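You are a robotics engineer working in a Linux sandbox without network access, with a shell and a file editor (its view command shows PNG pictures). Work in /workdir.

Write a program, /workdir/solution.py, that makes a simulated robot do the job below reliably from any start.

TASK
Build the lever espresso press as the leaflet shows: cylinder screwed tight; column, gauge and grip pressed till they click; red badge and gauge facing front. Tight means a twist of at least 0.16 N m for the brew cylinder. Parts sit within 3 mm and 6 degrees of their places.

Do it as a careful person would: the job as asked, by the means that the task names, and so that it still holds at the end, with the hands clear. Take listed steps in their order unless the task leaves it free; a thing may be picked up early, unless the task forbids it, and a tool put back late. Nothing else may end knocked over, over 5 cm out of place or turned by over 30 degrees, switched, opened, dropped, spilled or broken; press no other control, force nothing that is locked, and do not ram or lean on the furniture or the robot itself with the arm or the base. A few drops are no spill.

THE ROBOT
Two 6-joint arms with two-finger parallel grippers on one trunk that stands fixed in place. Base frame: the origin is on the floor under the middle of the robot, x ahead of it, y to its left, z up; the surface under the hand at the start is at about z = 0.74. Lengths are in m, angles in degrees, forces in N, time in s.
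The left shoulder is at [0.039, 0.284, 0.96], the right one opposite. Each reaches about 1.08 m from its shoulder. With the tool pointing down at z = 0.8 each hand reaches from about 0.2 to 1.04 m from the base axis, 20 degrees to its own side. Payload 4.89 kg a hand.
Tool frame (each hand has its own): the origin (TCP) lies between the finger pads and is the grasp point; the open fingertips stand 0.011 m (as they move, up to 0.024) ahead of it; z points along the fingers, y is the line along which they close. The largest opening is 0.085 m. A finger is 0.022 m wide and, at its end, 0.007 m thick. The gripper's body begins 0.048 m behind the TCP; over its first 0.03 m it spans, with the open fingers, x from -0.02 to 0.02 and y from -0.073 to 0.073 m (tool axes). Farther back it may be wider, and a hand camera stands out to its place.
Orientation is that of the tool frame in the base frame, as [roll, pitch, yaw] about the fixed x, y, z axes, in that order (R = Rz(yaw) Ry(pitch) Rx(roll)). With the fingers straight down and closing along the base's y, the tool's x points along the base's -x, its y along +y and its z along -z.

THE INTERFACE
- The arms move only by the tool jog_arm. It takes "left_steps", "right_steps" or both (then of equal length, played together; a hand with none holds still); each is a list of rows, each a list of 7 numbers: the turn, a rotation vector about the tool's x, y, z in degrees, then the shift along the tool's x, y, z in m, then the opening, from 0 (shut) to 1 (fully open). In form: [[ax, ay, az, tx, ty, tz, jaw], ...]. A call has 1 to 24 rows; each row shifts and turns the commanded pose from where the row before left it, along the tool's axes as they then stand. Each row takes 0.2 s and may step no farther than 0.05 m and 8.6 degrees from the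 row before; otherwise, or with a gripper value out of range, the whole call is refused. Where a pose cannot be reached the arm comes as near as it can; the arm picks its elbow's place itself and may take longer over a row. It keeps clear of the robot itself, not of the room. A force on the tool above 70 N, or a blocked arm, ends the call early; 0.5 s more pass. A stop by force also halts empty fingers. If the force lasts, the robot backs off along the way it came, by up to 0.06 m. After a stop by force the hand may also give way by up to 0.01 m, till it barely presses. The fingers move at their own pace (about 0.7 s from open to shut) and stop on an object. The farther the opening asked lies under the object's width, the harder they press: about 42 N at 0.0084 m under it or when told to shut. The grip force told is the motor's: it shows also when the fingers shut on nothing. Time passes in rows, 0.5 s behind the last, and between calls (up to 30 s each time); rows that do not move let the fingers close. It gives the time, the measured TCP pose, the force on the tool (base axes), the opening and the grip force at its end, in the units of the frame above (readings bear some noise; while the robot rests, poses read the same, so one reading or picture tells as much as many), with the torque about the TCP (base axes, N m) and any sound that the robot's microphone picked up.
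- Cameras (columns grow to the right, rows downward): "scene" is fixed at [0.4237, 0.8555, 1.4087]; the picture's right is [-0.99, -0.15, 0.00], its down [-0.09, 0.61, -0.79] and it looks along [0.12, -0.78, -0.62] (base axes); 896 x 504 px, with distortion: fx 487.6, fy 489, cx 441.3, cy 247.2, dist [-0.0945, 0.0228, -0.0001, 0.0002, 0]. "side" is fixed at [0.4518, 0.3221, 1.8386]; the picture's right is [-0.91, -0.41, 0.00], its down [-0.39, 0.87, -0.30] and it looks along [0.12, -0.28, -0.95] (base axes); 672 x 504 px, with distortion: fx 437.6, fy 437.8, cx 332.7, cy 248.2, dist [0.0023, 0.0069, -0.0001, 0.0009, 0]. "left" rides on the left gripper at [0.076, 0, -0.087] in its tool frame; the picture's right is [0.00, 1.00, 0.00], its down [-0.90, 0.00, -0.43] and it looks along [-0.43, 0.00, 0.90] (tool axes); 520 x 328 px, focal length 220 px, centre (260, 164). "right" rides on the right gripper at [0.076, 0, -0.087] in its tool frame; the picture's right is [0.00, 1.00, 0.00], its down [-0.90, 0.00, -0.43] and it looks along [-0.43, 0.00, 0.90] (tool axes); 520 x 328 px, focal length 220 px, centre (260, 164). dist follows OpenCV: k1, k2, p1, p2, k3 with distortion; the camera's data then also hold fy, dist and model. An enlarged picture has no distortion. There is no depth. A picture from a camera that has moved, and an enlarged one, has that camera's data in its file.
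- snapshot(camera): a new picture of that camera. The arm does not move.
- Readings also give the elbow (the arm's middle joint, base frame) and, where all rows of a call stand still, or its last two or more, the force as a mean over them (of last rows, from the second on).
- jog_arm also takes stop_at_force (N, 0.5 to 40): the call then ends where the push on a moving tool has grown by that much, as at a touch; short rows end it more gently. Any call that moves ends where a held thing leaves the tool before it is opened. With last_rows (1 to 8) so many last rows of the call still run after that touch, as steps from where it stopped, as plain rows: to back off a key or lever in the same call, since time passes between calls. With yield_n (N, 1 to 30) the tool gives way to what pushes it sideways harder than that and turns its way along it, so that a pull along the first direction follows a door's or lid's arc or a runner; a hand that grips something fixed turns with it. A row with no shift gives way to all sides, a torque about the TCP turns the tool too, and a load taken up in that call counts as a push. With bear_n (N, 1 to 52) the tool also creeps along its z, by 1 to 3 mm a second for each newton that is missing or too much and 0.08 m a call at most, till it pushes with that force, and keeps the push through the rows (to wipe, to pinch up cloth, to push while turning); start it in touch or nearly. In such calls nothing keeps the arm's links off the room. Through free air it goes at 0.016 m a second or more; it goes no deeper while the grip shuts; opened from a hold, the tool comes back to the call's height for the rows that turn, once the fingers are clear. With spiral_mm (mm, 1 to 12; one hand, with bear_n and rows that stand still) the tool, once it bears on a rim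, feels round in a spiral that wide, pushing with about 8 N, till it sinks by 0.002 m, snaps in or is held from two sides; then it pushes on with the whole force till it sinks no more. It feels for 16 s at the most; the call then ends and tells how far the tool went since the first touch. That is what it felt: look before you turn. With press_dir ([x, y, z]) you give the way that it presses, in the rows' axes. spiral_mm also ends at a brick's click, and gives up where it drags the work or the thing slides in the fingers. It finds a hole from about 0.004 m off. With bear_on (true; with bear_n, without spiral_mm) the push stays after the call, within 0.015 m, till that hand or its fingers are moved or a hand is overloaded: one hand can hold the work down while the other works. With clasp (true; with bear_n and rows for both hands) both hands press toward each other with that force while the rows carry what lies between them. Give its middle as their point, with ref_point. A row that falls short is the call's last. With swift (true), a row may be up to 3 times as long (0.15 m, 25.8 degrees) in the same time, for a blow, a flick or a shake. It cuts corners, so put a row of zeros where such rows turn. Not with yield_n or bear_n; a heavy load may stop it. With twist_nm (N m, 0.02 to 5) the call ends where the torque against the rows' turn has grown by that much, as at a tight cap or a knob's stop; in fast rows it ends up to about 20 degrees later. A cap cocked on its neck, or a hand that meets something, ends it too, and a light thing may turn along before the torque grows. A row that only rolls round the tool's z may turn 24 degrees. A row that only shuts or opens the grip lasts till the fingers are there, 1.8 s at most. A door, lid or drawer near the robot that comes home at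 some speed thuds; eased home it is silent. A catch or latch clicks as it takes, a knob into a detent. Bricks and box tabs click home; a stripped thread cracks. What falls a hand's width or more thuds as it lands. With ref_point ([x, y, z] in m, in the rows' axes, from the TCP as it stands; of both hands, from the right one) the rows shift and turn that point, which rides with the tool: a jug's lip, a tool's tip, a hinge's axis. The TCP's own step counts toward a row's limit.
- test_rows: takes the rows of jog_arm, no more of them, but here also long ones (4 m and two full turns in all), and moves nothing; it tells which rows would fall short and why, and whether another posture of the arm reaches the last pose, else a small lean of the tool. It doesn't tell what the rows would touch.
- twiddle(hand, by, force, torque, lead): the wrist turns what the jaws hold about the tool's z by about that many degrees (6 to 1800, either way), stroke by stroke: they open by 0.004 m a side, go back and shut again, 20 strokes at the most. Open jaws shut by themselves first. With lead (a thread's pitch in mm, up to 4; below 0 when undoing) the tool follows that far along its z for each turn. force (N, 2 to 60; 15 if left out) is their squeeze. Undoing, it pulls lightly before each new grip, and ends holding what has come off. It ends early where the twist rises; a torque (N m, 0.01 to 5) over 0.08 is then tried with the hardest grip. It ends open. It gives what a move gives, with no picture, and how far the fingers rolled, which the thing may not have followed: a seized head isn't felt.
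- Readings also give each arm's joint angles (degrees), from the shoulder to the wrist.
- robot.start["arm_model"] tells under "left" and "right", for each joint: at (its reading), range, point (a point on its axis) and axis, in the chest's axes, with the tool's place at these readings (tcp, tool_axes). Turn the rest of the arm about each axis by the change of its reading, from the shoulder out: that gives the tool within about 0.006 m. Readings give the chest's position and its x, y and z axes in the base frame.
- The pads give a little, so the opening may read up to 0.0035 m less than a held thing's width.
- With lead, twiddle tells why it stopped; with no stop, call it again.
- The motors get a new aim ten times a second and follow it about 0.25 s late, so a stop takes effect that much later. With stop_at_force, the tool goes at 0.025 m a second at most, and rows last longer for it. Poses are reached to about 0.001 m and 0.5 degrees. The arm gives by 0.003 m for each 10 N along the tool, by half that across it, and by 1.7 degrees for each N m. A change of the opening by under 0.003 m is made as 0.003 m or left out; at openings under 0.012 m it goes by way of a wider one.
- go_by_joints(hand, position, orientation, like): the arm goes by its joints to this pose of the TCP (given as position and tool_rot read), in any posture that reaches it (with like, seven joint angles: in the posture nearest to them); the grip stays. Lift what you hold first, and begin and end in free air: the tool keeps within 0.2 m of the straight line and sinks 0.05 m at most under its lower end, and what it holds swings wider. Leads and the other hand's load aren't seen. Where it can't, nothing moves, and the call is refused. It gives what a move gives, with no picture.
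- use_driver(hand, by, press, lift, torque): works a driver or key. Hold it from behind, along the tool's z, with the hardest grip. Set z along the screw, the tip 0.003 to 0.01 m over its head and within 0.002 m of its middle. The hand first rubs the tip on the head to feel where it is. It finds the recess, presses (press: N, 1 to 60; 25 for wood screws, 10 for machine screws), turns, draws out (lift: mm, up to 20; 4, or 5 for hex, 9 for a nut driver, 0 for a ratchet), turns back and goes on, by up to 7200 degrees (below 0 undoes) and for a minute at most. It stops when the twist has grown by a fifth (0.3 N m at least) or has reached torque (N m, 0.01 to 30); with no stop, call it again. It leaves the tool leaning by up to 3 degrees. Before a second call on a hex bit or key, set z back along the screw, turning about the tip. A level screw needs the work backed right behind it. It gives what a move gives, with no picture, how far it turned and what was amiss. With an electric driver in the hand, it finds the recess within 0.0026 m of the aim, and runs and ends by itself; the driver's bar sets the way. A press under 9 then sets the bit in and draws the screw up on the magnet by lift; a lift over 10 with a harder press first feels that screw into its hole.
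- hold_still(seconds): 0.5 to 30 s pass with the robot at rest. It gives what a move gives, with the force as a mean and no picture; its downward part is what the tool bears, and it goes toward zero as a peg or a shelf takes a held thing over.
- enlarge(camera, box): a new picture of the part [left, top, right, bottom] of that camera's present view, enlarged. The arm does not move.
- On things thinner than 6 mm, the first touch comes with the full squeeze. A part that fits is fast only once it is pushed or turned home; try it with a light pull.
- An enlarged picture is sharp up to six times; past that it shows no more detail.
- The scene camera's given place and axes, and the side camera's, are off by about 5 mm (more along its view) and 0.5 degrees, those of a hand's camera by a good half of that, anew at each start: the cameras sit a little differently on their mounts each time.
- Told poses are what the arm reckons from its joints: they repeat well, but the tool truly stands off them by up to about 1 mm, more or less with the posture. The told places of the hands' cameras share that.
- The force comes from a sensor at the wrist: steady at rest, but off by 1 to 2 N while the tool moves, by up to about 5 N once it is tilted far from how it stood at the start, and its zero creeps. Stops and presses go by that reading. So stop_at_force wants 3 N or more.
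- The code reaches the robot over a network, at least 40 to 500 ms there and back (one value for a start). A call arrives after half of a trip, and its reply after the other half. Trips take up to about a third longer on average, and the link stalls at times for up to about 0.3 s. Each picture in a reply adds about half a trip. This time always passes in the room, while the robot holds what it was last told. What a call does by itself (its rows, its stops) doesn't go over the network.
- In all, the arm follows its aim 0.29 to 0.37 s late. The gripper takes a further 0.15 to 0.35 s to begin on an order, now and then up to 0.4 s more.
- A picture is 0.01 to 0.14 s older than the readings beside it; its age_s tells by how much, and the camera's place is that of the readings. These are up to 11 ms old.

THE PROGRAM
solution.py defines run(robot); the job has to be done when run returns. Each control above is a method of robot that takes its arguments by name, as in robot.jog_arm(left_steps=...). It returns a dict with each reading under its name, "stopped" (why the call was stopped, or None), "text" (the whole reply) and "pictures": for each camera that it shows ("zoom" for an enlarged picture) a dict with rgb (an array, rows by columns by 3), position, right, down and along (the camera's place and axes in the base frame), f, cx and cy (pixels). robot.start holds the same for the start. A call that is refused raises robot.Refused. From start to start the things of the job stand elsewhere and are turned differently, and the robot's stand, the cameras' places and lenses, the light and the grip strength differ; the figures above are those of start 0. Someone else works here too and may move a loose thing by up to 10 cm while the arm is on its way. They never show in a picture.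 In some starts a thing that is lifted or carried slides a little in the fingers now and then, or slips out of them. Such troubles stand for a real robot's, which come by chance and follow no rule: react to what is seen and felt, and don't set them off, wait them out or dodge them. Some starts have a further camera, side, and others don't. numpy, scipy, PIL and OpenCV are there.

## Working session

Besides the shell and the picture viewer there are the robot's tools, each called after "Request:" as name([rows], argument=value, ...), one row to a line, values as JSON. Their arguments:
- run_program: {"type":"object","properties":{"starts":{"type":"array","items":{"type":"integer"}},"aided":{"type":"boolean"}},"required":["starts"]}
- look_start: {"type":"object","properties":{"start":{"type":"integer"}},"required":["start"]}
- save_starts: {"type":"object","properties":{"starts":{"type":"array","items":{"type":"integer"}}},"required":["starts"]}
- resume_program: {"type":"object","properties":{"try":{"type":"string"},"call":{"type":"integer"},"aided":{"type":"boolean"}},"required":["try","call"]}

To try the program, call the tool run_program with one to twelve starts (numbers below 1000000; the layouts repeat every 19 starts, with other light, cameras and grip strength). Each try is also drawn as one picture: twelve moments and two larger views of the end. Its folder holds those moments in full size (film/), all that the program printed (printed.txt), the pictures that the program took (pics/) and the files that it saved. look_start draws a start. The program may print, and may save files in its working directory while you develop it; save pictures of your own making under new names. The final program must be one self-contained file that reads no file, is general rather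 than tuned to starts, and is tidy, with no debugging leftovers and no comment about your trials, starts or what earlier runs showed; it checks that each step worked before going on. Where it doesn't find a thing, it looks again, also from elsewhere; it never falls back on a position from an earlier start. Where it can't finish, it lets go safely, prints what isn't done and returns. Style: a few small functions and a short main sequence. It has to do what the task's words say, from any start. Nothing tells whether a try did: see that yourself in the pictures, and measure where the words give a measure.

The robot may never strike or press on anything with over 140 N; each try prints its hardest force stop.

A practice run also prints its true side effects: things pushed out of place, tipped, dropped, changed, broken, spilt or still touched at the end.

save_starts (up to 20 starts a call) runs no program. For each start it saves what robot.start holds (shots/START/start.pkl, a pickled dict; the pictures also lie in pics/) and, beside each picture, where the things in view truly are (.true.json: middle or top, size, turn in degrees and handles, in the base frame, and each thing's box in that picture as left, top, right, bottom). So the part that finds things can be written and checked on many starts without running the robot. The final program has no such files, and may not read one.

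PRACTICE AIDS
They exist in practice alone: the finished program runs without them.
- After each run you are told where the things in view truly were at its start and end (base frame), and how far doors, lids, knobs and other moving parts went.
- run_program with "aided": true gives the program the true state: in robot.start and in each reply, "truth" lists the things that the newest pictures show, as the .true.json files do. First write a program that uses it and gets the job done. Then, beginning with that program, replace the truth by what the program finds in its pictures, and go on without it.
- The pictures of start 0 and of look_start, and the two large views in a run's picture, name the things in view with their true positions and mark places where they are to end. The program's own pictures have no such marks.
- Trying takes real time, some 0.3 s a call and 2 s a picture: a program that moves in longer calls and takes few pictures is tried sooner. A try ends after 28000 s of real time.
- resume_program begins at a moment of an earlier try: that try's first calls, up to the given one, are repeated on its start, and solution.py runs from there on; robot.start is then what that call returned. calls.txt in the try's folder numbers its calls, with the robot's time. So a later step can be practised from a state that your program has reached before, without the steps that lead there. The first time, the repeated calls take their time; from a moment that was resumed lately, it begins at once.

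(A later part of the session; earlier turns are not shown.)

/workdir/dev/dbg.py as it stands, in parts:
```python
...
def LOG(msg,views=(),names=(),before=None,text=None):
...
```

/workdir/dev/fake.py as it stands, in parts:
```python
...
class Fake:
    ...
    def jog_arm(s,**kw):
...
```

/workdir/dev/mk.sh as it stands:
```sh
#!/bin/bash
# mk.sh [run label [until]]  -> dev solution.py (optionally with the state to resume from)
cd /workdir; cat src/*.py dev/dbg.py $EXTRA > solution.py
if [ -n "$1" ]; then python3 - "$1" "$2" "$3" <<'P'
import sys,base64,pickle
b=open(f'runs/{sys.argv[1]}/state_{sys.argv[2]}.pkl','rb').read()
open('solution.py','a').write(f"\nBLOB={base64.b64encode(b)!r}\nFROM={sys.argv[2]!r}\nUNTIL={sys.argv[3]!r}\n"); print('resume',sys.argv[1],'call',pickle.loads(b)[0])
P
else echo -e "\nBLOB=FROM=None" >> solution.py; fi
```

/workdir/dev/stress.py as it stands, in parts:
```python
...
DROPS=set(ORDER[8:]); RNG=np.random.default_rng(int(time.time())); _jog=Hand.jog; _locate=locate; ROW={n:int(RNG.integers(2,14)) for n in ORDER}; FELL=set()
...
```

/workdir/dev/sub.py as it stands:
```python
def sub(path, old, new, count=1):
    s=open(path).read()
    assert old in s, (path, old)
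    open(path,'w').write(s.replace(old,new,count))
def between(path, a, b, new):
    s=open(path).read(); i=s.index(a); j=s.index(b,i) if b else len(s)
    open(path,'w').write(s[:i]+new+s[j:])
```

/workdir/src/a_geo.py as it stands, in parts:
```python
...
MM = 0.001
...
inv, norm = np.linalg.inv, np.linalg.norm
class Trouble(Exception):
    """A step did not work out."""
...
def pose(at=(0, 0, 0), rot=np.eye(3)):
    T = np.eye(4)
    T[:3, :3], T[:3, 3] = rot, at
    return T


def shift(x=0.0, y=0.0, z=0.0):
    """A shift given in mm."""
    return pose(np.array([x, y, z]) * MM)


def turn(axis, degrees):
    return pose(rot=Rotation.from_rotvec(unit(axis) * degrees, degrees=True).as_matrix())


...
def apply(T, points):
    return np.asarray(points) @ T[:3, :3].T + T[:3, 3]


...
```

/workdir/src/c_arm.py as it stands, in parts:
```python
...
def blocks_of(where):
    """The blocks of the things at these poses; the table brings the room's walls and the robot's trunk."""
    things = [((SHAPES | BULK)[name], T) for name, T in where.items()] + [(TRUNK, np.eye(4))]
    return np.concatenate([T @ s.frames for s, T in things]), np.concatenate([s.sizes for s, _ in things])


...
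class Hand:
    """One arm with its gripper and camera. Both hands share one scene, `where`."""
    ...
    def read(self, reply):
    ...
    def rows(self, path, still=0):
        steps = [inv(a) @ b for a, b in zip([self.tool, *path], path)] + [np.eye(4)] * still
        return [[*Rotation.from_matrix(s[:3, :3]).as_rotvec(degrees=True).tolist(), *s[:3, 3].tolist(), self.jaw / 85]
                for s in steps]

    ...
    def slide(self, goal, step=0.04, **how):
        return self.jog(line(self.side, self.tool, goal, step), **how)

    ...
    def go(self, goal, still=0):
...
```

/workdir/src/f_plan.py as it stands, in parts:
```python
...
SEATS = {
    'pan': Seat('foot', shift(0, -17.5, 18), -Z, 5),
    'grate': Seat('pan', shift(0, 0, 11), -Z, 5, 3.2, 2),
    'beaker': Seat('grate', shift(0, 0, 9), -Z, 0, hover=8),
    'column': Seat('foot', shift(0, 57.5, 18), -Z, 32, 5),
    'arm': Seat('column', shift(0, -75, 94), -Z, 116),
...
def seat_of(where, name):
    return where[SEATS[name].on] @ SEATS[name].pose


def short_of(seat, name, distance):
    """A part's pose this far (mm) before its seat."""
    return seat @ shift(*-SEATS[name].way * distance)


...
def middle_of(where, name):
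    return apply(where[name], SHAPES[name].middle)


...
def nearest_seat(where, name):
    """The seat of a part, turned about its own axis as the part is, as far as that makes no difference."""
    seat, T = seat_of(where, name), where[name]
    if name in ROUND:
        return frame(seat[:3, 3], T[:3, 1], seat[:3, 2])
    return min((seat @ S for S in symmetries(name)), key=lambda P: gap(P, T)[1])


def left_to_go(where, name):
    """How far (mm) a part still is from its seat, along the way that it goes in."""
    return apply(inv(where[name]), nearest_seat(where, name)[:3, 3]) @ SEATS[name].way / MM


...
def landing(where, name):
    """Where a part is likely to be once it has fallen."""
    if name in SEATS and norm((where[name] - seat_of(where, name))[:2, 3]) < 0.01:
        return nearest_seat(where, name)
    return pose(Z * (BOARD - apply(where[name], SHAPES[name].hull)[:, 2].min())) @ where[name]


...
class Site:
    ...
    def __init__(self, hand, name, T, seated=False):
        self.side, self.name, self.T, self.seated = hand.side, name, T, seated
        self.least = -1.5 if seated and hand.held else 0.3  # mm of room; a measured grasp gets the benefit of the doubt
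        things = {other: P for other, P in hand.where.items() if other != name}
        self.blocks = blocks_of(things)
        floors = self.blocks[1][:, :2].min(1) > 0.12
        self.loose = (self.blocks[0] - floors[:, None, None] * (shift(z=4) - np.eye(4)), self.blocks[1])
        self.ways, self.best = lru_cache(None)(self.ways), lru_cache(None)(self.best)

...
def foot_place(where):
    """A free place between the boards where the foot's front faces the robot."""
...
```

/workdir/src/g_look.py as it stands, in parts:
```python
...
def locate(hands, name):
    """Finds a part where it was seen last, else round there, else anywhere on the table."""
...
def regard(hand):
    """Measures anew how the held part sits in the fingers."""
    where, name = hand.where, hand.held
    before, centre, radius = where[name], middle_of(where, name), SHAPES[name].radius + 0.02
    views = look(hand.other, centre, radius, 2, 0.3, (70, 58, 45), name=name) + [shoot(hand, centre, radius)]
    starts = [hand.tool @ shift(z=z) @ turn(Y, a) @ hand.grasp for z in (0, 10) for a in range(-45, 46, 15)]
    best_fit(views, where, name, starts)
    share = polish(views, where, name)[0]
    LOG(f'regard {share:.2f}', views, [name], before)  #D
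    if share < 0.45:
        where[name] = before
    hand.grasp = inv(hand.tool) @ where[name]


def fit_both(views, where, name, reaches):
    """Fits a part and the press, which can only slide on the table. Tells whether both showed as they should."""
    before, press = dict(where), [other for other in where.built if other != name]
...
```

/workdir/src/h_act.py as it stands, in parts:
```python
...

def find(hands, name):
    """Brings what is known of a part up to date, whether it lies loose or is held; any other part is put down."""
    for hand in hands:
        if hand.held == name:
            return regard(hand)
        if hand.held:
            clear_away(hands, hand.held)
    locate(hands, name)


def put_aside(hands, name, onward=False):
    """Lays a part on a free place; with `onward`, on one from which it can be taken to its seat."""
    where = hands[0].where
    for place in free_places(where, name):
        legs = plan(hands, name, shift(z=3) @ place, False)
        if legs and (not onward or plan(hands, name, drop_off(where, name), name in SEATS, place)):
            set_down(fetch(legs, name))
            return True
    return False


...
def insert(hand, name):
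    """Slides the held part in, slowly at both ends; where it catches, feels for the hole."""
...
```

View /workdir/t.jpg

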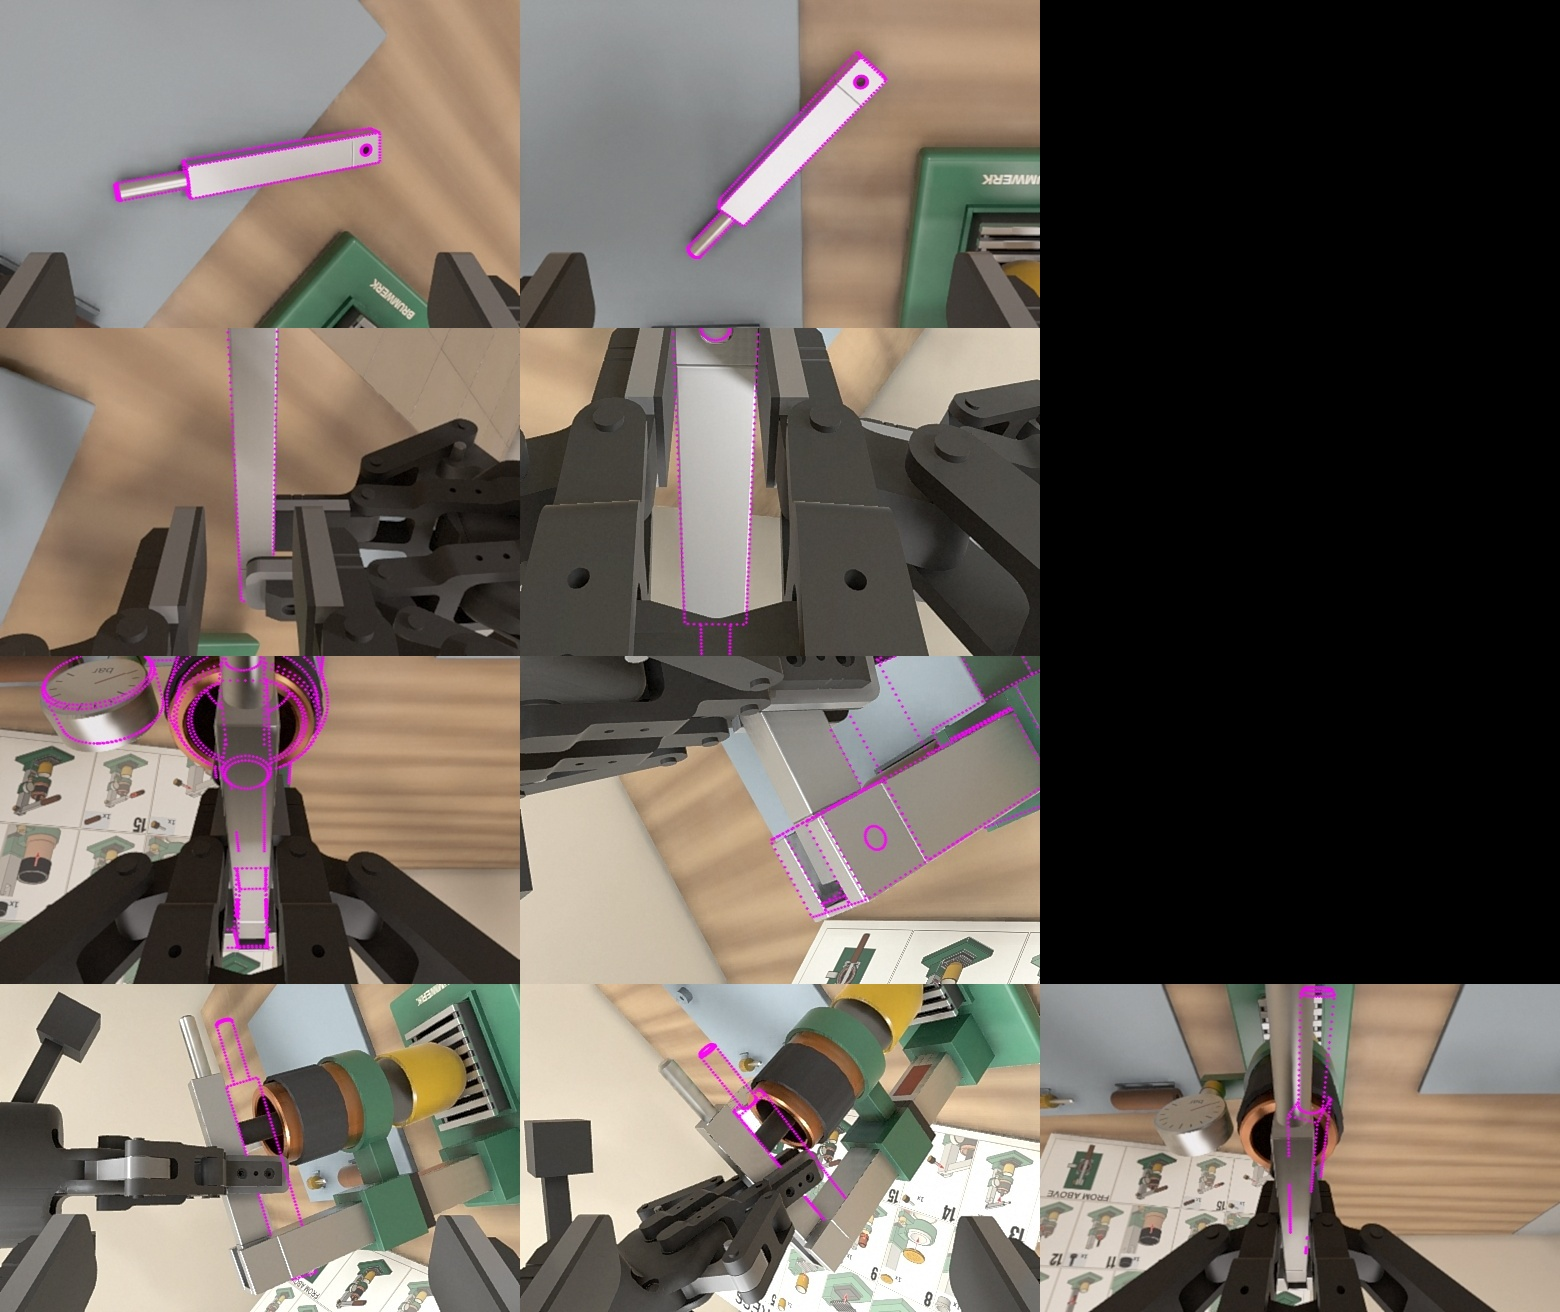

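```bash
cd /workdir && grep -n "piston:\|arm:" runs/029_start10/printed.txt | cut -c1-190; grep -n "short_of\|hovering\|\.way\b" src/*.py dev/*.py | grep -v "g_act_old\|m1.py" | cut -c1-200
```

```text
66:[310] arm: inspect 0.74 0.54 moved [-0.43  0.39  0.19] [-0.01  0.18 -0.1 ] vs truth [-0.4  0.5 -0.4] tilt 0
67:[310] arm: plan left(30,30)
68:[313] arm: pre-grasp 0.83 moved [-0.19 -0.44  0.23] [0.05 0.1  0.  ] vs truth [-0.7  0.1 -0.2] tilt 0
69:[316] arm: width 42.4 of 42.3 force [ 1.1  1.5 -0.4]
71:[318] arm: LOST at [0.53 0.15 1.05] width 30.8 heard: thud | stopped in row 11 (left hand): the held thing left the tool
73:[325] arm: inspect 0.62 0.69 moved [ 0.14 -0.2   0.  ] [ 0.    0.   -0.22] vs truth [ 0.3  0.6 -0. ] tilt 0
74:[331] arm: inspect 0.72 0.64 moved [ 0.11 -0.7  -0.4 ] [ 0.41 -0.27 -0.02] vs truth [-0.2  0.6 -0.3] tilt 0
75:[331] arm: plan right(30,30)
76:[335] arm: pre-grasp 0.87 moved [ 1.   -0.72 -0.12] [-0.76  0.42  0.07] vs truth [ 0.6 -0.3 -0.4] tilt 0
77:[338] arm: width 42.8 of 42.3 force [ 0.1  0.  -0.4]
78:[345] arm: line up [0.82 0.59] moved [-0.23 -0.46 -0.06] [0.07 0.03 0.07] vs truth [ 0.3 -0.8 -0.8] tilt 0
79:[352] arm: line up [0.83 0.61] moved [0.11 0.05 0.33] [-0.05 -0.09 -0.08] vs truth [ 0.4 -0.6 -0.6] tilt 0
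80:[359] arm: advance left 81.4 [ 0.4  0.2 -3.5]
81:[360] arm: spiral left 39.9 [ 4.2  0.8 -1. ] 
82:[362] arm: advance left -0.3 [ 0.4  0.2 -2.3]
83:[367] arm: check [0.66 0.71] moved [ 0.24  0.08 -0.42] [ 0.91 -0.1   0.39] vs truth [-0.  -0.2 -0.4] tilt 1
146:[639] piston: inspect 0.76 0.67 moved [ 5.95 -2.02  0.67] [12.14  9.88 85.69] vs truth [-0.8 -0.3  1.1] tilt 0
147:[639] piston: plan right(0,1)
148:[642] piston: pre-grasp 0.76 moved [ 0.58 -0.59 -0.64] [-0.22 -0.46 -0.  ] vs truth [ 0.1 -0.4  0.4] tilt 0
149:[649] piston: width 14.8 of 14.8 force [ 0.8  0.2 -0.3]
150:[650] piston: DROP row 6 of 11 at [ 0.46 -0.11  0.81]
152:[658] piston: inspect 0.67 0.66 moved [-0.48 -0.35  0.  ] [-0.    0.    0.23] vs truth [ 0.2  1.5 -0.1] tilt 0
153:[666] piston: inspect 0.66 0.82 moved [-46.79 -12.19   0.76] [ 0.56 -1.   97.21] vs truth [-0.1 -0.7  0.2] tilt 0
154:[670] piston: inspect 0.77 0.77 moved [1.04 0.16 0.49] [ -0.21   0.87 -89.12] vs truth [-1.  -0.1  0.7] tilt 0
155:[670] piston: landed [ 0.43 -0.15  0.78] went 48 tilt 0 miss 1 calls 12
156:[670] piston: plan right(0,1)
157:[673] piston: pre-grasp 0.75 moved [ 0.25 -0.52 -0.33] [-0.28 -0.24 -0.  ] vs truth [-0.4 -0.3  0.4] tilt 0
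158:[676] piston: width 14.8 of 14.8 force [ 1.2  0.3 -0.3]
159:[684] piston: line up [0.68 0.77] moved [0.   0.12 0.33] [ 0.28 -0.12 -0.04] vs truth [ 0.5 -0.2  0.7] tilt 1
160:[691] piston: line up [0.72 0.76] moved [ 0.66 -0.06 -0.26] [-0.09 -0.11  0.01] vs truth [ 0.7 -0.3  1.1] tilt 1
161:[699] piston: advance left 1.3 [ 4.8 -6.1  1.6]
162:[704] piston: check [0.27 0.4 ] moved [-3.1  -5.72 -0.43] [-2.74  4.37 -0.09] vs truth [ 4.4  1.6 -0.4] tilt 1
164:[709] piston: inspect 0.66 0.68 moved [4.42 0.07 0.  ] [0.   0.   5.02] vs truth [ 0.9  0.9 -0.1] tilt 0
165:[713] piston: inspect 0.80 0.30 moved [-5.92 -2.27 -0.27] [-0.11 -0.3  -1.54] vs truth [ 0.1  0.8 -0.4] tilt 1
166:[717] piston: check [0.68 0.66] moved [-0.79 -0.53 -0.18] [-0.66  0.06 -0.  ] vs truth [ 1.1  0.1 -0.2] tilt 1
src/f_plan.py:107:def short_of(seat, name, distance):
src/f_plan.py:109:    return seat @ shift(*-SEATS[name].way * distance)
src/f_plan.py:112:def hovering(seat, name):
src/f_plan.py:113:    return short_of(seat, name, SEATS[name].depth + SEATS[name].hover)
src/f_plan.py:134:    return apply(inv(where[name]), nearest_seat(where, name)[:3, 3]) @ SEATS[name].way / MM
src/f_plan.py:142:    seat = short_of(seat_of(where, name), name, np.clip(left_to_go(where, name), 0, short))
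src/f_plan.py:150:    return apply(short_of(seat_of(where, name), name, SEATS[name].depth), np.array(lead) * MM)
src/f_plan.py:189:            stations.append((hovering(self.T, self.name) @ inv(self.T) @ tool, width))
src/f_plan.py:268:    return short_of(seat_of(where, name), name, SEATS[name].drop) if name in SEATS else foot_place(where)
src/h_act.py:35:        way = seat_of(where, name)[:3, :3] @ seat.way
src/h_act.py:130:    hand.go(hovering(short_of(end @ hand.grasp, name, -seat.drop), name) @ inv(hand.grasp), still=2)
src/h_act.py:138:        end = short_of(nearest_seat(where, name), name, seat.drop) @ inv(hand.grasp)
src/h_act.py:141:        goal = short_of(nearest_seat(where, name), name, seat.depth + 4) @ inv(hand.grasp)
src/h_act.py:152:    way, end, caught = seat_of(where, name)[:3, :3] @ seat.way, seat.drop or -2, np.inf
dev/lowway.py:18:            r=h.route(b if len(p)>1 or name=='foot' else hovering(short_of(b@h.grasp,name,-SEATS[name].drop),name)@inv(h.grasp))
dev/x1.py:12:        def at(left,dx=0,dy=0): return short_of(nearest_seat(where,name),name,left)@shift(dx,dy)@inv(hand.grasp)
dev/x1.py:18:                t=robot.state['clock']; r=hand.jog([],still=4,bear_n=bear,spiral_mm=3,press_dir=(hand.grasp[:3,:3]@seat.way).tolist())
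```

```bash
cd /workdir/runs/029_start10 && python3 -c "
import cv2,numpy as np
ims=[cv2.imread(f) for f in ['v0691_piston_line.jpg','v0704_piston_check.jpg']]
w=max(i.shape[1] for i in ims)
cv2.imwrite('/workdir/t.jpg',np.vstack([np.pad(i,((0,0),(0,w-i.shape[1]),(0,0))) for i in ims]))"; sed -n '690,706p' calls.txt | cut -c1-220; grep -h "piston: advance\|piston: check" ../02[3-9]_*/printed.txt | cut -c1-140
```

```text
690 1538.2 s enlarge
691 1538.8 s enlarge
692 1541.2 s jog_arm
693 1542.7 s jog_arm
694 1544.2 s jog_arm
695 1545.7 s jog_arm
696 1547.2 s jog_arm
697 1550.1 s jog_arm
698 1552.8 s jog_arm
699 1555.5 s jog_arm
700 1557.8 s jog_arm
701 1559.3 s jog_arm
702 1559.6 s enlarge
703 1561.3 s jog_arm
704 1561.5 s enlarge
705 1565.7 s jog_arm
706 1570.6 s jog_arm
[602] piston: advance left 41.6 [-0.8  1.1  1.4] stopped in row 7 (right hand): force
[604] piston: advance left 0.5 [0.3 0.5 1. ] stopped in row 3 (right hand): force
[608] piston: check [0.7  0.72] moved [-0.54 -0.14 -0.1 ] [-0.19 -0.34  0.  ] vs truth [-0.4 -0.2 -0. ] tilt 1
[575] piston: advance left 41.2 [-0.9 -0.8 -0.6] stopped in row 8 (right hand): force
[577] piston: advance left -0.1 [-0.2 -0.6  0.7] stopped in row 3 (right hand): force
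[582] piston: check [0.66 0.72] moved [-0.53 -0.27 -0.11] [-0.45 -0.45  0.  ] vs truth [ 0.6 -0.5  0.1] tilt 1
[563] piston: advance left 40.9 [ 0.3 -0.1 -0.7] stopped in row 9 (right hand): force
[565] piston: advance left 1.0 [-0.3 -0.8 -0.4] stopped in row 4 (right hand): force
[570] piston: check [0.64 0.76] moved [ 0.18  0.18 -0.15] [-0.32 -0.12  0.  ] vs truth [ 0.7 -0.1  0.3] tilt 1
[569] piston: advance left 37.6 [ 0.3  1.3 -0.1] 
[570] piston: advance left 8.6 [ 0.3  1.2 -0.2] 
[571] piston: advance left 0.8 [0.5 1.4 0.2] stopped in row 10 (right hand): force
[576] piston: check [0.65 0.76] moved [ 0.29  0.2  -0.11] [-0.4  -0.38  0.  ] vs truth [0.4 0.1 0. ] tilt 1
[551] piston: advance left 1.4 [0.4 1.4 1.1]
[556] piston: check [0.72 0.74] moved [-0.42 -0.13 -0.04] [-0.42 -0.37  0.01] vs truth [0.8 0.  0.1] tilt 1
[580] piston: advance left 0.6 [-0.1  0.   0.7]
[585] piston: check [0.69 0.76] moved [ 0.11 -0.1  -0.2 ] [-0.16 -0.21  0.02] vs truth [0.5 0.3 0.1] tilt 1
[612] piston: advance left 41.2 [ 0.6 -0.7  0.4]
[614] piston: advance left 0.7 [ 1.2 -1.1  1.3]
[619] piston: check [0.65 0.79] moved [ 0.3   0.08 -0.14] [ 0.08 -0.47  0.  ] vs truth [ 0.1  0.6 -0.1] tilt 1
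[699] piston: advance left 1.3 [ 4.8 -6.1  1.6]
[704] piston: check [0.27 0.4 ] moved [-3.1  -5.72 -0.43] [-2.74  4.37 -0.09] vs truth [ 4.4  1.6 -0.4] tilt 1
[717] piston: check [0.68 0.66] moved [-0.79 -0.53 -0.18] [-0.66  0.06 -0.  ] vs truth [ 1.1  0.1 -0.2] tilt 1
[693] piston: advance left 0.6 [ 0.3 -0.5  0.8]
[698] piston: check [0.73 0.81] moved [-0.1   0.   -0.14] [ 0.08 -0.39 -0.02] vs truth [ 1.  -0.3  0.3] tilt 1
```

View /workdir/t.jpg

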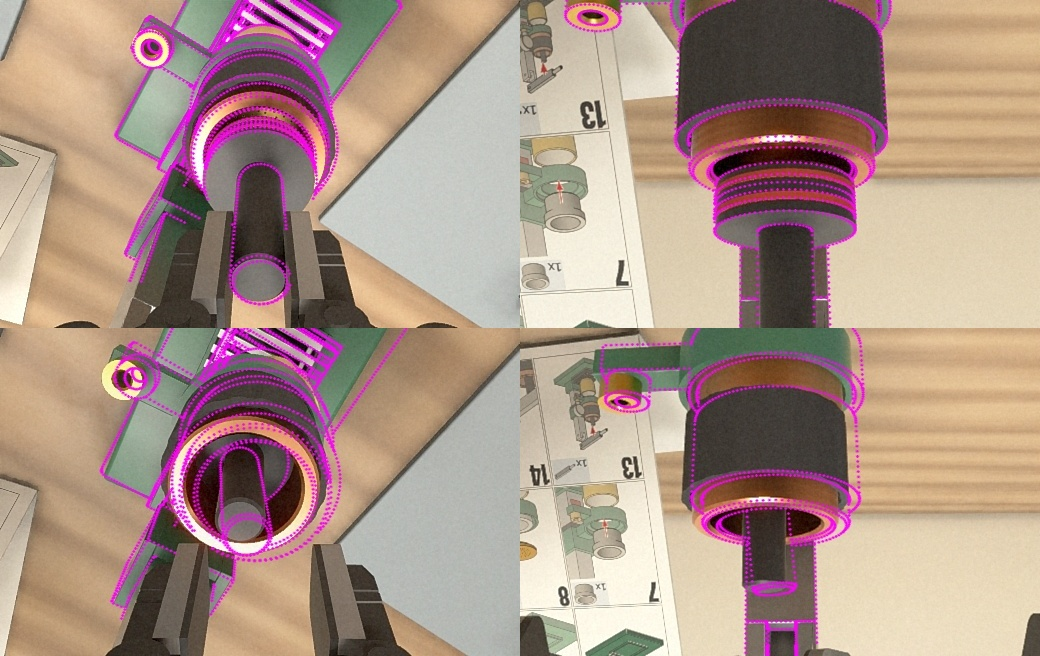

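```bash
cd /workdir && cat dev/sub.py && python3 - <<'P'
import sys; sys.path.insert(0,'dev')
from sub import *
sub('src/f_plan.py','''def short_of(seat, name, distance):
    """A part's pose this far (mm) before its seat."""
    return seat @ shift(*-SEATS[name].way * distance)


def hovering(seat, name):
    return short_of(seat, name, SEATS[name].depth + SEATS[name].hover)
''','''def way_in(where, name):
    return seat_of(where, name)[:3, :3] @ SEATS[name].way


def back_by(where, name, distance):
    """The shift that takes a part this far (mm) back along its way in."""
    return pose(way_in(where, name) * -distance * MM)
''')
sub('src/f_plan.py',"return apply(inv(where[name]), nearest_seat(where, name)[:3, 3]) @ SEATS[name].way / MM","return (seat_of(where, name) - where[name])[:3, 3] @ way_in(where, name) / MM")
sub('src/f_plan.py',"seat = short_of(seat_of(where, name), name, np.clip(left_to_go(where, name), 0, short))","seat = back_by(where, name, np.clip(left_to_go(where, name), 0, short)) @ seat_of(where, name)")
sub('src/f_plan.py',"return apply(short_of(seat_of(where, name), name, SEATS[name].depth), np.array(lead) * MM)","return apply(back_by(where, name, SEATS[name].depth) @ seat_of(where, name), np.array(lead) * MM)")
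sub('src/f_plan.py',"stations.append((hovering(self.T, self.name) @ inv(self.T) @ tool, width))","stations.append((self.hover @ tool, width))")
sub('src/f_plan.py',"""        things = {other: P for other, P in hand.where.items() if other != name}
        self.blocks = blocks_of(things)
""","""        self.hover = back_by(hand.where, name, SEATS[name].depth + SEATS[name].hover) if seated else None
        self.blocks = blocks_of({other: P for other, P in hand.where.items() if other != name})
""")
sub('src/f_plan.py',"return short_of(seat_of(where, name), name, SEATS[name].drop) if name in SEATS else foot_place(where)","return back_by(where, name, SEATS[name].drop) @ seat_of(where, name) if name in SEATS else foot_place(where)")
sub('src/h_act.py',"""        way = seat_of(where, name)[:3, :3] @ seat.way
        hand.slide(pose(way * (left_to_go(where, name) - seat.depth - seat.hover) * MM) @ hand.tool, step=0.005)
""","""        hand.slide(back_by(where, name, seat.depth + seat.hover - left_to_go(where, name)) @ hand.tool, step=0.005)
""")
sub('src/h_act.py',"hand.go(hovering(short_of(end @ hand.grasp, name, -seat.drop), name) @ inv(hand.grasp), still=2)","hand.go(back_by(where, name, seat.depth + seat.hover - seat.drop) @ end, still=2)")
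sub('src/h_act.py',"end = short_of(nearest_seat(where, name), name, seat.drop) @ inv(hand.grasp)","end = back_by(where, name, seat.drop) @ nearest_seat(where, name) @ inv(hand.grasp)")
sub('src/h_act.py',"goal = short_of(nearest_seat(where, name), name, seat.depth + 4) @ inv(hand.grasp)","goal = back_by(where, name, seat.depth + 4 - seat.drop) @ end")
sub('src/h_act.py',"way, end, caught = seat_of(where, name)[:3, :3] @ seat.way, seat.drop or -2, np.inf","way, end, caught = way_in(where, name), seat.drop or -2, np.inf")
P
grep -n "short_of\|hovering" src/*.py
```

```text
def sub(path, old, new, count=1):
    s=open(path).read()
    assert old in s, (path, old)
    open(path,'w').write(s.replace(old,new,count))
def between(path, a, b, new):
    s=open(path).read(); i=s.index(a); j=s.index(b,i) if b else len(s)
    open(path,'w').write(s[:i]+new+s[j:])
```

```bash
cd /workdir && python3 - <<'P'
import sys; sys.path.insert(0,'dev')
from sub import *
sub('src/g_look.py','"""Measures anew how the held part sits in the fingers."""','"""Measures anew how the held part sits in the fingers. Tells whether it showed."""')
sub('src/g_look.py','for z in (0, 10) for a in range(-45, 46, 15)]','for z in (0, 10, -10, -20) for a in range(-45, 46, 15)]')
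sub('src/g_look.py','''    hand.grasp = inv(hand.tool) @ where[name]


def fit_both''','''    hand.grasp = inv(hand.tool) @ where[name]
    return share >= 0.45


def fit_both''')
between('src/h_act.py','def find(hands, name):','def put_aside','''def find(hands, name):
    """Brings what is known of a part up to date. What is held is put down, unless it is this part and shows well."""
    for hand in hands:
        if hand.held and regard(hand) and hand.held == name:
            return
        if hand.held and not put_aside(hands, hand.held):
            raise Trouble(f'no place to put the {hand.held} down')
    locate(hands, name)


''')
P
grep -h regard runs/02[3-8]*/printed.txt runs/029_start10/printed.txt | cut -c1-150
cat > dev/x2.py <<'P'

# ---- dev: drop the lever as before
_jog=Hand.jog; DROPS={'lever'}
def _dropping(self,path,still=0,**how):
    name=self.held
    if name in DROPS and not how and path and self.tool[2,3]>0.85:
        DROPS.discard(name); rows=self.rows(path[:3])
        for r in rows: r[6]=min(1,(self.width+12)/85)
        self.held=None; self.read(self.robot.jog_arm(**{self.name+'_steps':rows[:24]})); self.jaw=min(85,self.width)
        self.where[name]=self.tool@self.grasp; LOG(f'DROP at {middle_of(self.where,name)}')
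        self.where[name]=landing(self.where,name); raise Trouble(f'the {name} was let fall')
    return _jog(self,path,still,**how)
Hand.jog=_dropping
P
EXTRA=dev/x2.py bash dev/mk.sh 029_start11 lever
```

```text
[794] grip: regard 0.61 moved [-0.09 -0.14 -0.42] [ 0.05 -0.24 -1.72] vs truth [ 1.3 -0.1  0.3] tilt 92
[828] grip: regard 0.58 moved [-0.2   0.61  0.03] [ 1.14 -0.37  0.53] vs truth [1.1 0.4 0.8] tilt 93
[862] grip: regard 0.59 moved [-0.13 -0.42  0.05] [ 0.79 -0.25  3.68] vs truth [1.5 0.2 0.4] tilt 93
[893] grip: regard 0.59 moved [-0.76 -0.72  0.82] [ 1.25 -0.36  0.  ] vs truth [ 0.8  0.1 -0. ] tilt 93
[921] grip: regard 0.57 moved [-0.41 -0.39  0.52] [ 0.74 -0.23  0.18] vs truth [1.2 0.1 0.3] tilt 93
[952] grip: regard 0.57 moved [-0.5  -0.24  0.44] [ 1.16  0.05 -8.04] vs truth [ 1.  -0.2  0.1] tilt 93
[1001] grip: regard 0.56 moved [-0.45  0.47  1.  ] [ 0.02 -0.24  1.9 ] vs truth [0.1 0.9 0.6] tilt 92
[730] pin: regard 0.69 moved [ 0.87  1.58 -1.73] [-4.62 -1.14  3.48] vs truth [ 0.2 -0.2  0.5] tilt 92
[783] pin: regard 0.69 moved [ 0.28  0.94 -1.86] [ 1.95  0.35 -2.75] vs truth [ 0.1 -0.   0.5] tilt 86
[883] grip: regard 0.64 moved [-0.35 -0.37 -0.92] [-0.73 -0.23  4.7 ] vs truth [ 0.7 -0.2  1.1] tilt 92
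[211] pan: regard 0.66 moved [-0.85  0.44 -3.85] [ 2.21 -0.8   0.09] vs truth [ 1.  -0.4  0.8] tilt 0
[228] pan: regard 0.67 moved [ 0.26  0.03 -0.65] [-0.42  0.1   0.13] vs truth [ 1.2 -0.1  0.6] tilt 0
[337] grate: regard 0.76 moved [-0.16  1.87  0.61] [0.51 0.44 0.08] vs truth [-0.2 -0.4  1.1] tilt 0
[360] grate: regard 0.75 moved [-0.64  0.16  2.48] [ 0.46 -0.03 -0.37] vs truth [-0.4 -1.   3.6] tilt 0
[383] grate: regard 0.74 moved [ 0.49 -1.49 -3.29] [-1.3  -0.74  0.68] vs truth [ 1.1 -0.7  0.3] tilt 0
[406] grate: regard 0.75 moved [0.2  1.32 0.84] [ 0.88  0.73 -0.34] vs truth [-0.2 -0.4  1.1] tilt 0
[429] grate: regard 0.74 moved [ 0.06 -0.12 -0.38] [-0.53 -0.25  0.21] vs truth [-0.1 -0.3  0.7] tilt 0
[452] grate: regard 0.75 moved [-0.    0.15  0.1 ] [ 0.32  0.07 -0.04] vs truth [-0.2 -0.3  0.8] tilt 0
resume 029_start11 call 781
```

Request:
resume_program(try="029_start11", call=781, aided=true)

```text
start 11: the program ran to its end; ended at 2471 s after 201 calls; force stops 0; side effects: none; picture: runs/030_start11/film.png
truly, at the start (base frame, m): press foot middle [0.563, 0.029, 0.765], turned 84.0 degrees; drip pan middle [0.418, 0.443, 0.757], turned -176.0 degrees; drip grate middle [0.481, 0.269, 0.753], turned -109.0 degrees; enamel beaker middle [0.478, 0.124, 0.765], turned -174.0 degrees; brew arm middle [0.712, 0.282, 0.764], turned 9.0 degrees; press basket middle [0.461, -0.144, 0.764], turned 52.0 degrees; shower plate middle [0.44, -0.222, 0.752], turned -79.0 degrees; heat sleeve middle [0.654, -0.378, 0.761], turned -2.0 degrees; piston middle [0.515, -0.254, 0.782], turned 113.0 degrees; lever middle [0.642, -0.219, 0.759], turned 2.0 degrees; hinge pin middle [0.698, -0.291, 0.758], turned -178.0 degrees; column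 middle [0.612, 0.236, 0.766], turned 166.0 degrees; brew cylinder middle [0.451, -0.379, 0.773], turned -105.0 degrees; pressure gauge middle [0.594, -0.232, 0.758], turned 180.0 degrees; lever grip middle [0.693, -0.17, 0.762], turned 2.0 degrees; lever board middle [0.585, -0.237, 0.749], turned -88.0 degrees
truly, at the end (base frame, m): press foot middle [0.636, 0.021, 0.765], turned -90.0 degrees; drip pan middle [0.618, 0.021, 0.766], turned 90.0 degrees; drip grate middle [0.619, 0.021, 0.773], turned -90.0 degrees; enamel beaker middle [0.619, 0.021, 0.803], turned 23.0 degrees; brew arm middle [0.649, 0.005, 0.869], turned -90.0 degrees; press basket middle [0.618, 0.021, 0.858], turned 66.0 degrees; shower plate middle [0.618, 0.021, 0.874], turned -66.0 degrees; heat sleeve middle [0.618, 0.021, 0.897], turned 76.0 degrees; piston middle [0.617, 0.021, 0.911], turned 48.0 degrees; lever middle [0.624, 0.021, 0.953], turned -90.0 degrees; hinge pin middle [0.694, 0.012, 0.955], turned 11.0 degrees; column middle [0.693, 0.021, 0.863], turned -90.0 degrees; brew cylinder middle [0.618, 0.021, 0.893], turned -173.0 degrees; pressure gauge middle [0.618, -0.035, 0.892], turned -90.0 degrees; lever grip middle [0.543, 0.021, 0.951], turned -90.0 degrees; frame board middle [0.555, 0.31, 0.757], turned -90.0 degrees
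.1 0.3]
[854] lever: backed [-0.13  0.37 -0.15] [-0.3  0.3 -0.4]
[859] lever: check [0.8  0.76] moved [-0.35 -0.01 -0.68] [-0.04 -0.49  2.14] vs truth [ 1.2 -0.2  0.4] tilt 91
[859] == pin clock 2182 cpu 25
[869] pin: inspect 0.76 0.71 moved [-2.19 -1.61 -0.91] [ 5.6  -0.19  5.98] vs truth [ 0.9 -1.1  0.2] tilt 90
[869] pin: plan right(7,15)
[872] pin: pre-grasp 0.75 moved [ 0.58 -0.07  0.5 ] [0.09 0.3  0.  ] vs truth [ 0.3 -0.6  0.2] tilt 90
[877] pin: width 17.9 of 17.7 force [ 1.1 -0.1  0.4]
[882] pin: line up [0.66 0.73] moved [ 0.57 -0.27  0.13] [-1.1  -0.8  -0.05] vs truth [0.5 0.3 0.5] tilt 92
[889] pin: line up [0.69 0.71] moved [ 0.02  0.5  -0.02] [-0.16 -0.22 -0.04] vs truth [-0.1 -0.1  0.9] tilt 91
[895] pin: advance left 26.3 [ 0.8 -1.1 -0.3]
[896] pin: spiral left -0.1 [ 0.2 -0.8 -0.6] the right tool went since the first touch: [0.0006, 0.0262, 0.0004] | stopped in row 4 (right hand): it sank and bears again, or is held from two sides
[897] pin: advance left -0.1 [ 0.5 -0.9 -0.6]
[905] pin: check [0.77 0.77] moved [-0.46 -0.22  0.01] [-0.27 -0.48 -0.02] vs truth [ 0.1 -0.5  0. ] tilt 92
[905] == grip clock 2288 cpu 33
[914] grip: inspect 0.76 0.66 moved [1.19 0.8  0.87] [ 1.76  0.47 -2.19] vs truth [ 1.6 -1.   1.2] tilt 90
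[914] grip: plan right(1,3)
[917] grip: pre-grasp 0.72 moved [-0.38 -0.5  -0.44] [-0.24 -0.05  0.01] vs truth [ 1.2 -0.5  0.7] tilt 90
[924] grip: width 25.7 of 25.8 force [ 1.   0.  -0.1]
[931] grip: line up [0.72 0.75 0.62] moved [-0.16 -0.2   0.23] [0.39 0.34 0.09] vs truth [1.  0.1 0.4] tilt 92
[938] grip: line up [0.78 0.73 0.72] moved [-0.14 -0.43 -0.  ] [ 0.24 -0.13  0.13] vs truth [ 0.9 -0.6  0.9] tilt 91
[946] grip: advance left 3.2 [-1.3  0.2  0. ]
[955] grip: squeeze left 2.9 [-2.6  0.5 -0.2] [ 3.6 -1.7 -0.1]
[956] grip: squeeze left 2.9 [-4.5  0.   0. ] [ 7.7 -1.3 -0.1]
[957] grip: squeeze left 3.2 [-7.7  0.   0.4] [11.4 -3.1 -0.3]
[958] grip: squeeze left 3.1 [-10.3  -0.4   0.8] [12.8 -1.6 -0.2]
[959] grip: squeeze left 3.0 [-13.4  -0.1   1.3] [16.4 -3.2 -0.1]
   [960] SOUND ['heard: snap']
[960] grip: squeeze left 1.9 [-15.4  -0.5   2. ] [19.4 -4.3 -0.4]
[961] grip: relax [-8.8  0.4  0.6] [12.2 -3.6 -0.2]
[976] grip: check [0.73 0.69 0.84] moved [-0.18 -0.17  1.49] [ 0.03  0.08 -0.02] vs truth [ 1.6 -0.4  0.7] tilt 92
[976] == review clock 2449 cpu 43
[981] review: check [0.68 0.8 ] moved [-1.39 -0.13 -0.05] [-0.61 -0.33 -0.42] vs truth [ 1.3 -0.1  0. ] tilt 0
The press is built.
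[981] == end clock 2463 cpu 45
```

```bash
cd /workdir && grep "lever" runs/030_start11/printed.txt | cut -c1-150
cp -r src bak/src_030; bash dev/mk.sh
```

```text
[781] == lever clock 1988 cpu 2
[788] lever: inspect 0.77 0.68 moved [ 2.1  -0.61  0.42] [-0.77  0.17  5.47] vs truth [ 1.4 -0.9 -0.1] tilt 90
[788] lever: plan right(15,17)
[792] lever: pre-grasp 0.77 moved [-0.56 -0.14  0.12] [-0.05  0.1   0.04] vs truth [ 0.9 -1.  -0.3] tilt 90
[799] lever: width 12.1 of 11.6 force [ 0.7 -0.6  0.3]
[802] lever: DROP at [ 0.56 -0.12  1.06]
Trouble: the lever was let fall.
[817] lever: inspect 0.69 0.72 moved [-0.74 -0.01  0.03] [ 0.    0.   -0.09] vs truth [0. 0. 0.] tilt 0
[823] lever: inspect 0.71 0.61 moved [-7.61 -4.75 23.29] [  2.72 -30.05   0.35] vs truth [ 0.7 -0.1 -0.5] tilt 90
[827] lever: inspect 0.71 0.60 moved [0.17 0.29 0.46] [-0.1   0.   -0.25] vs truth [ 0.5 -0.6 -0.2] tilt 90
[827] lever: plan right(15,17)
[830] lever: pre-grasp 0.86 moved [-0.41 -0.48 -0.8 ] [ 0.31 -0.03 -0.  ] vs truth [ 0.7  0.3 -0.7] tilt 90
[834] lever: width 12.1 of 11.6 force [ 0.6 -0.4  0. ]
[841] lever: line up [0.79 0.76] moved [-0.12  0.42  1.55] [0.09 0.49 1.79] vs truth [ 0.2 -0.5  0.3] tilt 91
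[845] lever: line up [0.85 0.7 ] moved [ 0.22 -0.17 -0.04] [-0.1  -0.09  0.38] vs truth [-0.2 -0.8 -0. ] tilt 91
[853] lever: advance left 0.4 [0.6 0.1 0.3]
[854] lever: backed [-0.13  0.37 -0.15] [-0.3  0.3 -0.4]
[859] lever: check [0.8  0.76] moved [-0.35 -0.01 -0.68] [-0.04 -0.49  2.14] vs truth [ 1.2 -0.2  0.4] tilt 91
```

```bash
cd /workdir && cat > dev/x3.py <<'P'

# ---- dev: label the lever the other way round
_locate=locate
def locate(hands,name):
    _locate(hands,name)
    if name=='lever': hands[0].where[name]=hands[0].where[name]@turn(Z,180)
P
EXTRA=dev/x3.py bash dev/mk.sh
```

```text
(no output)
```

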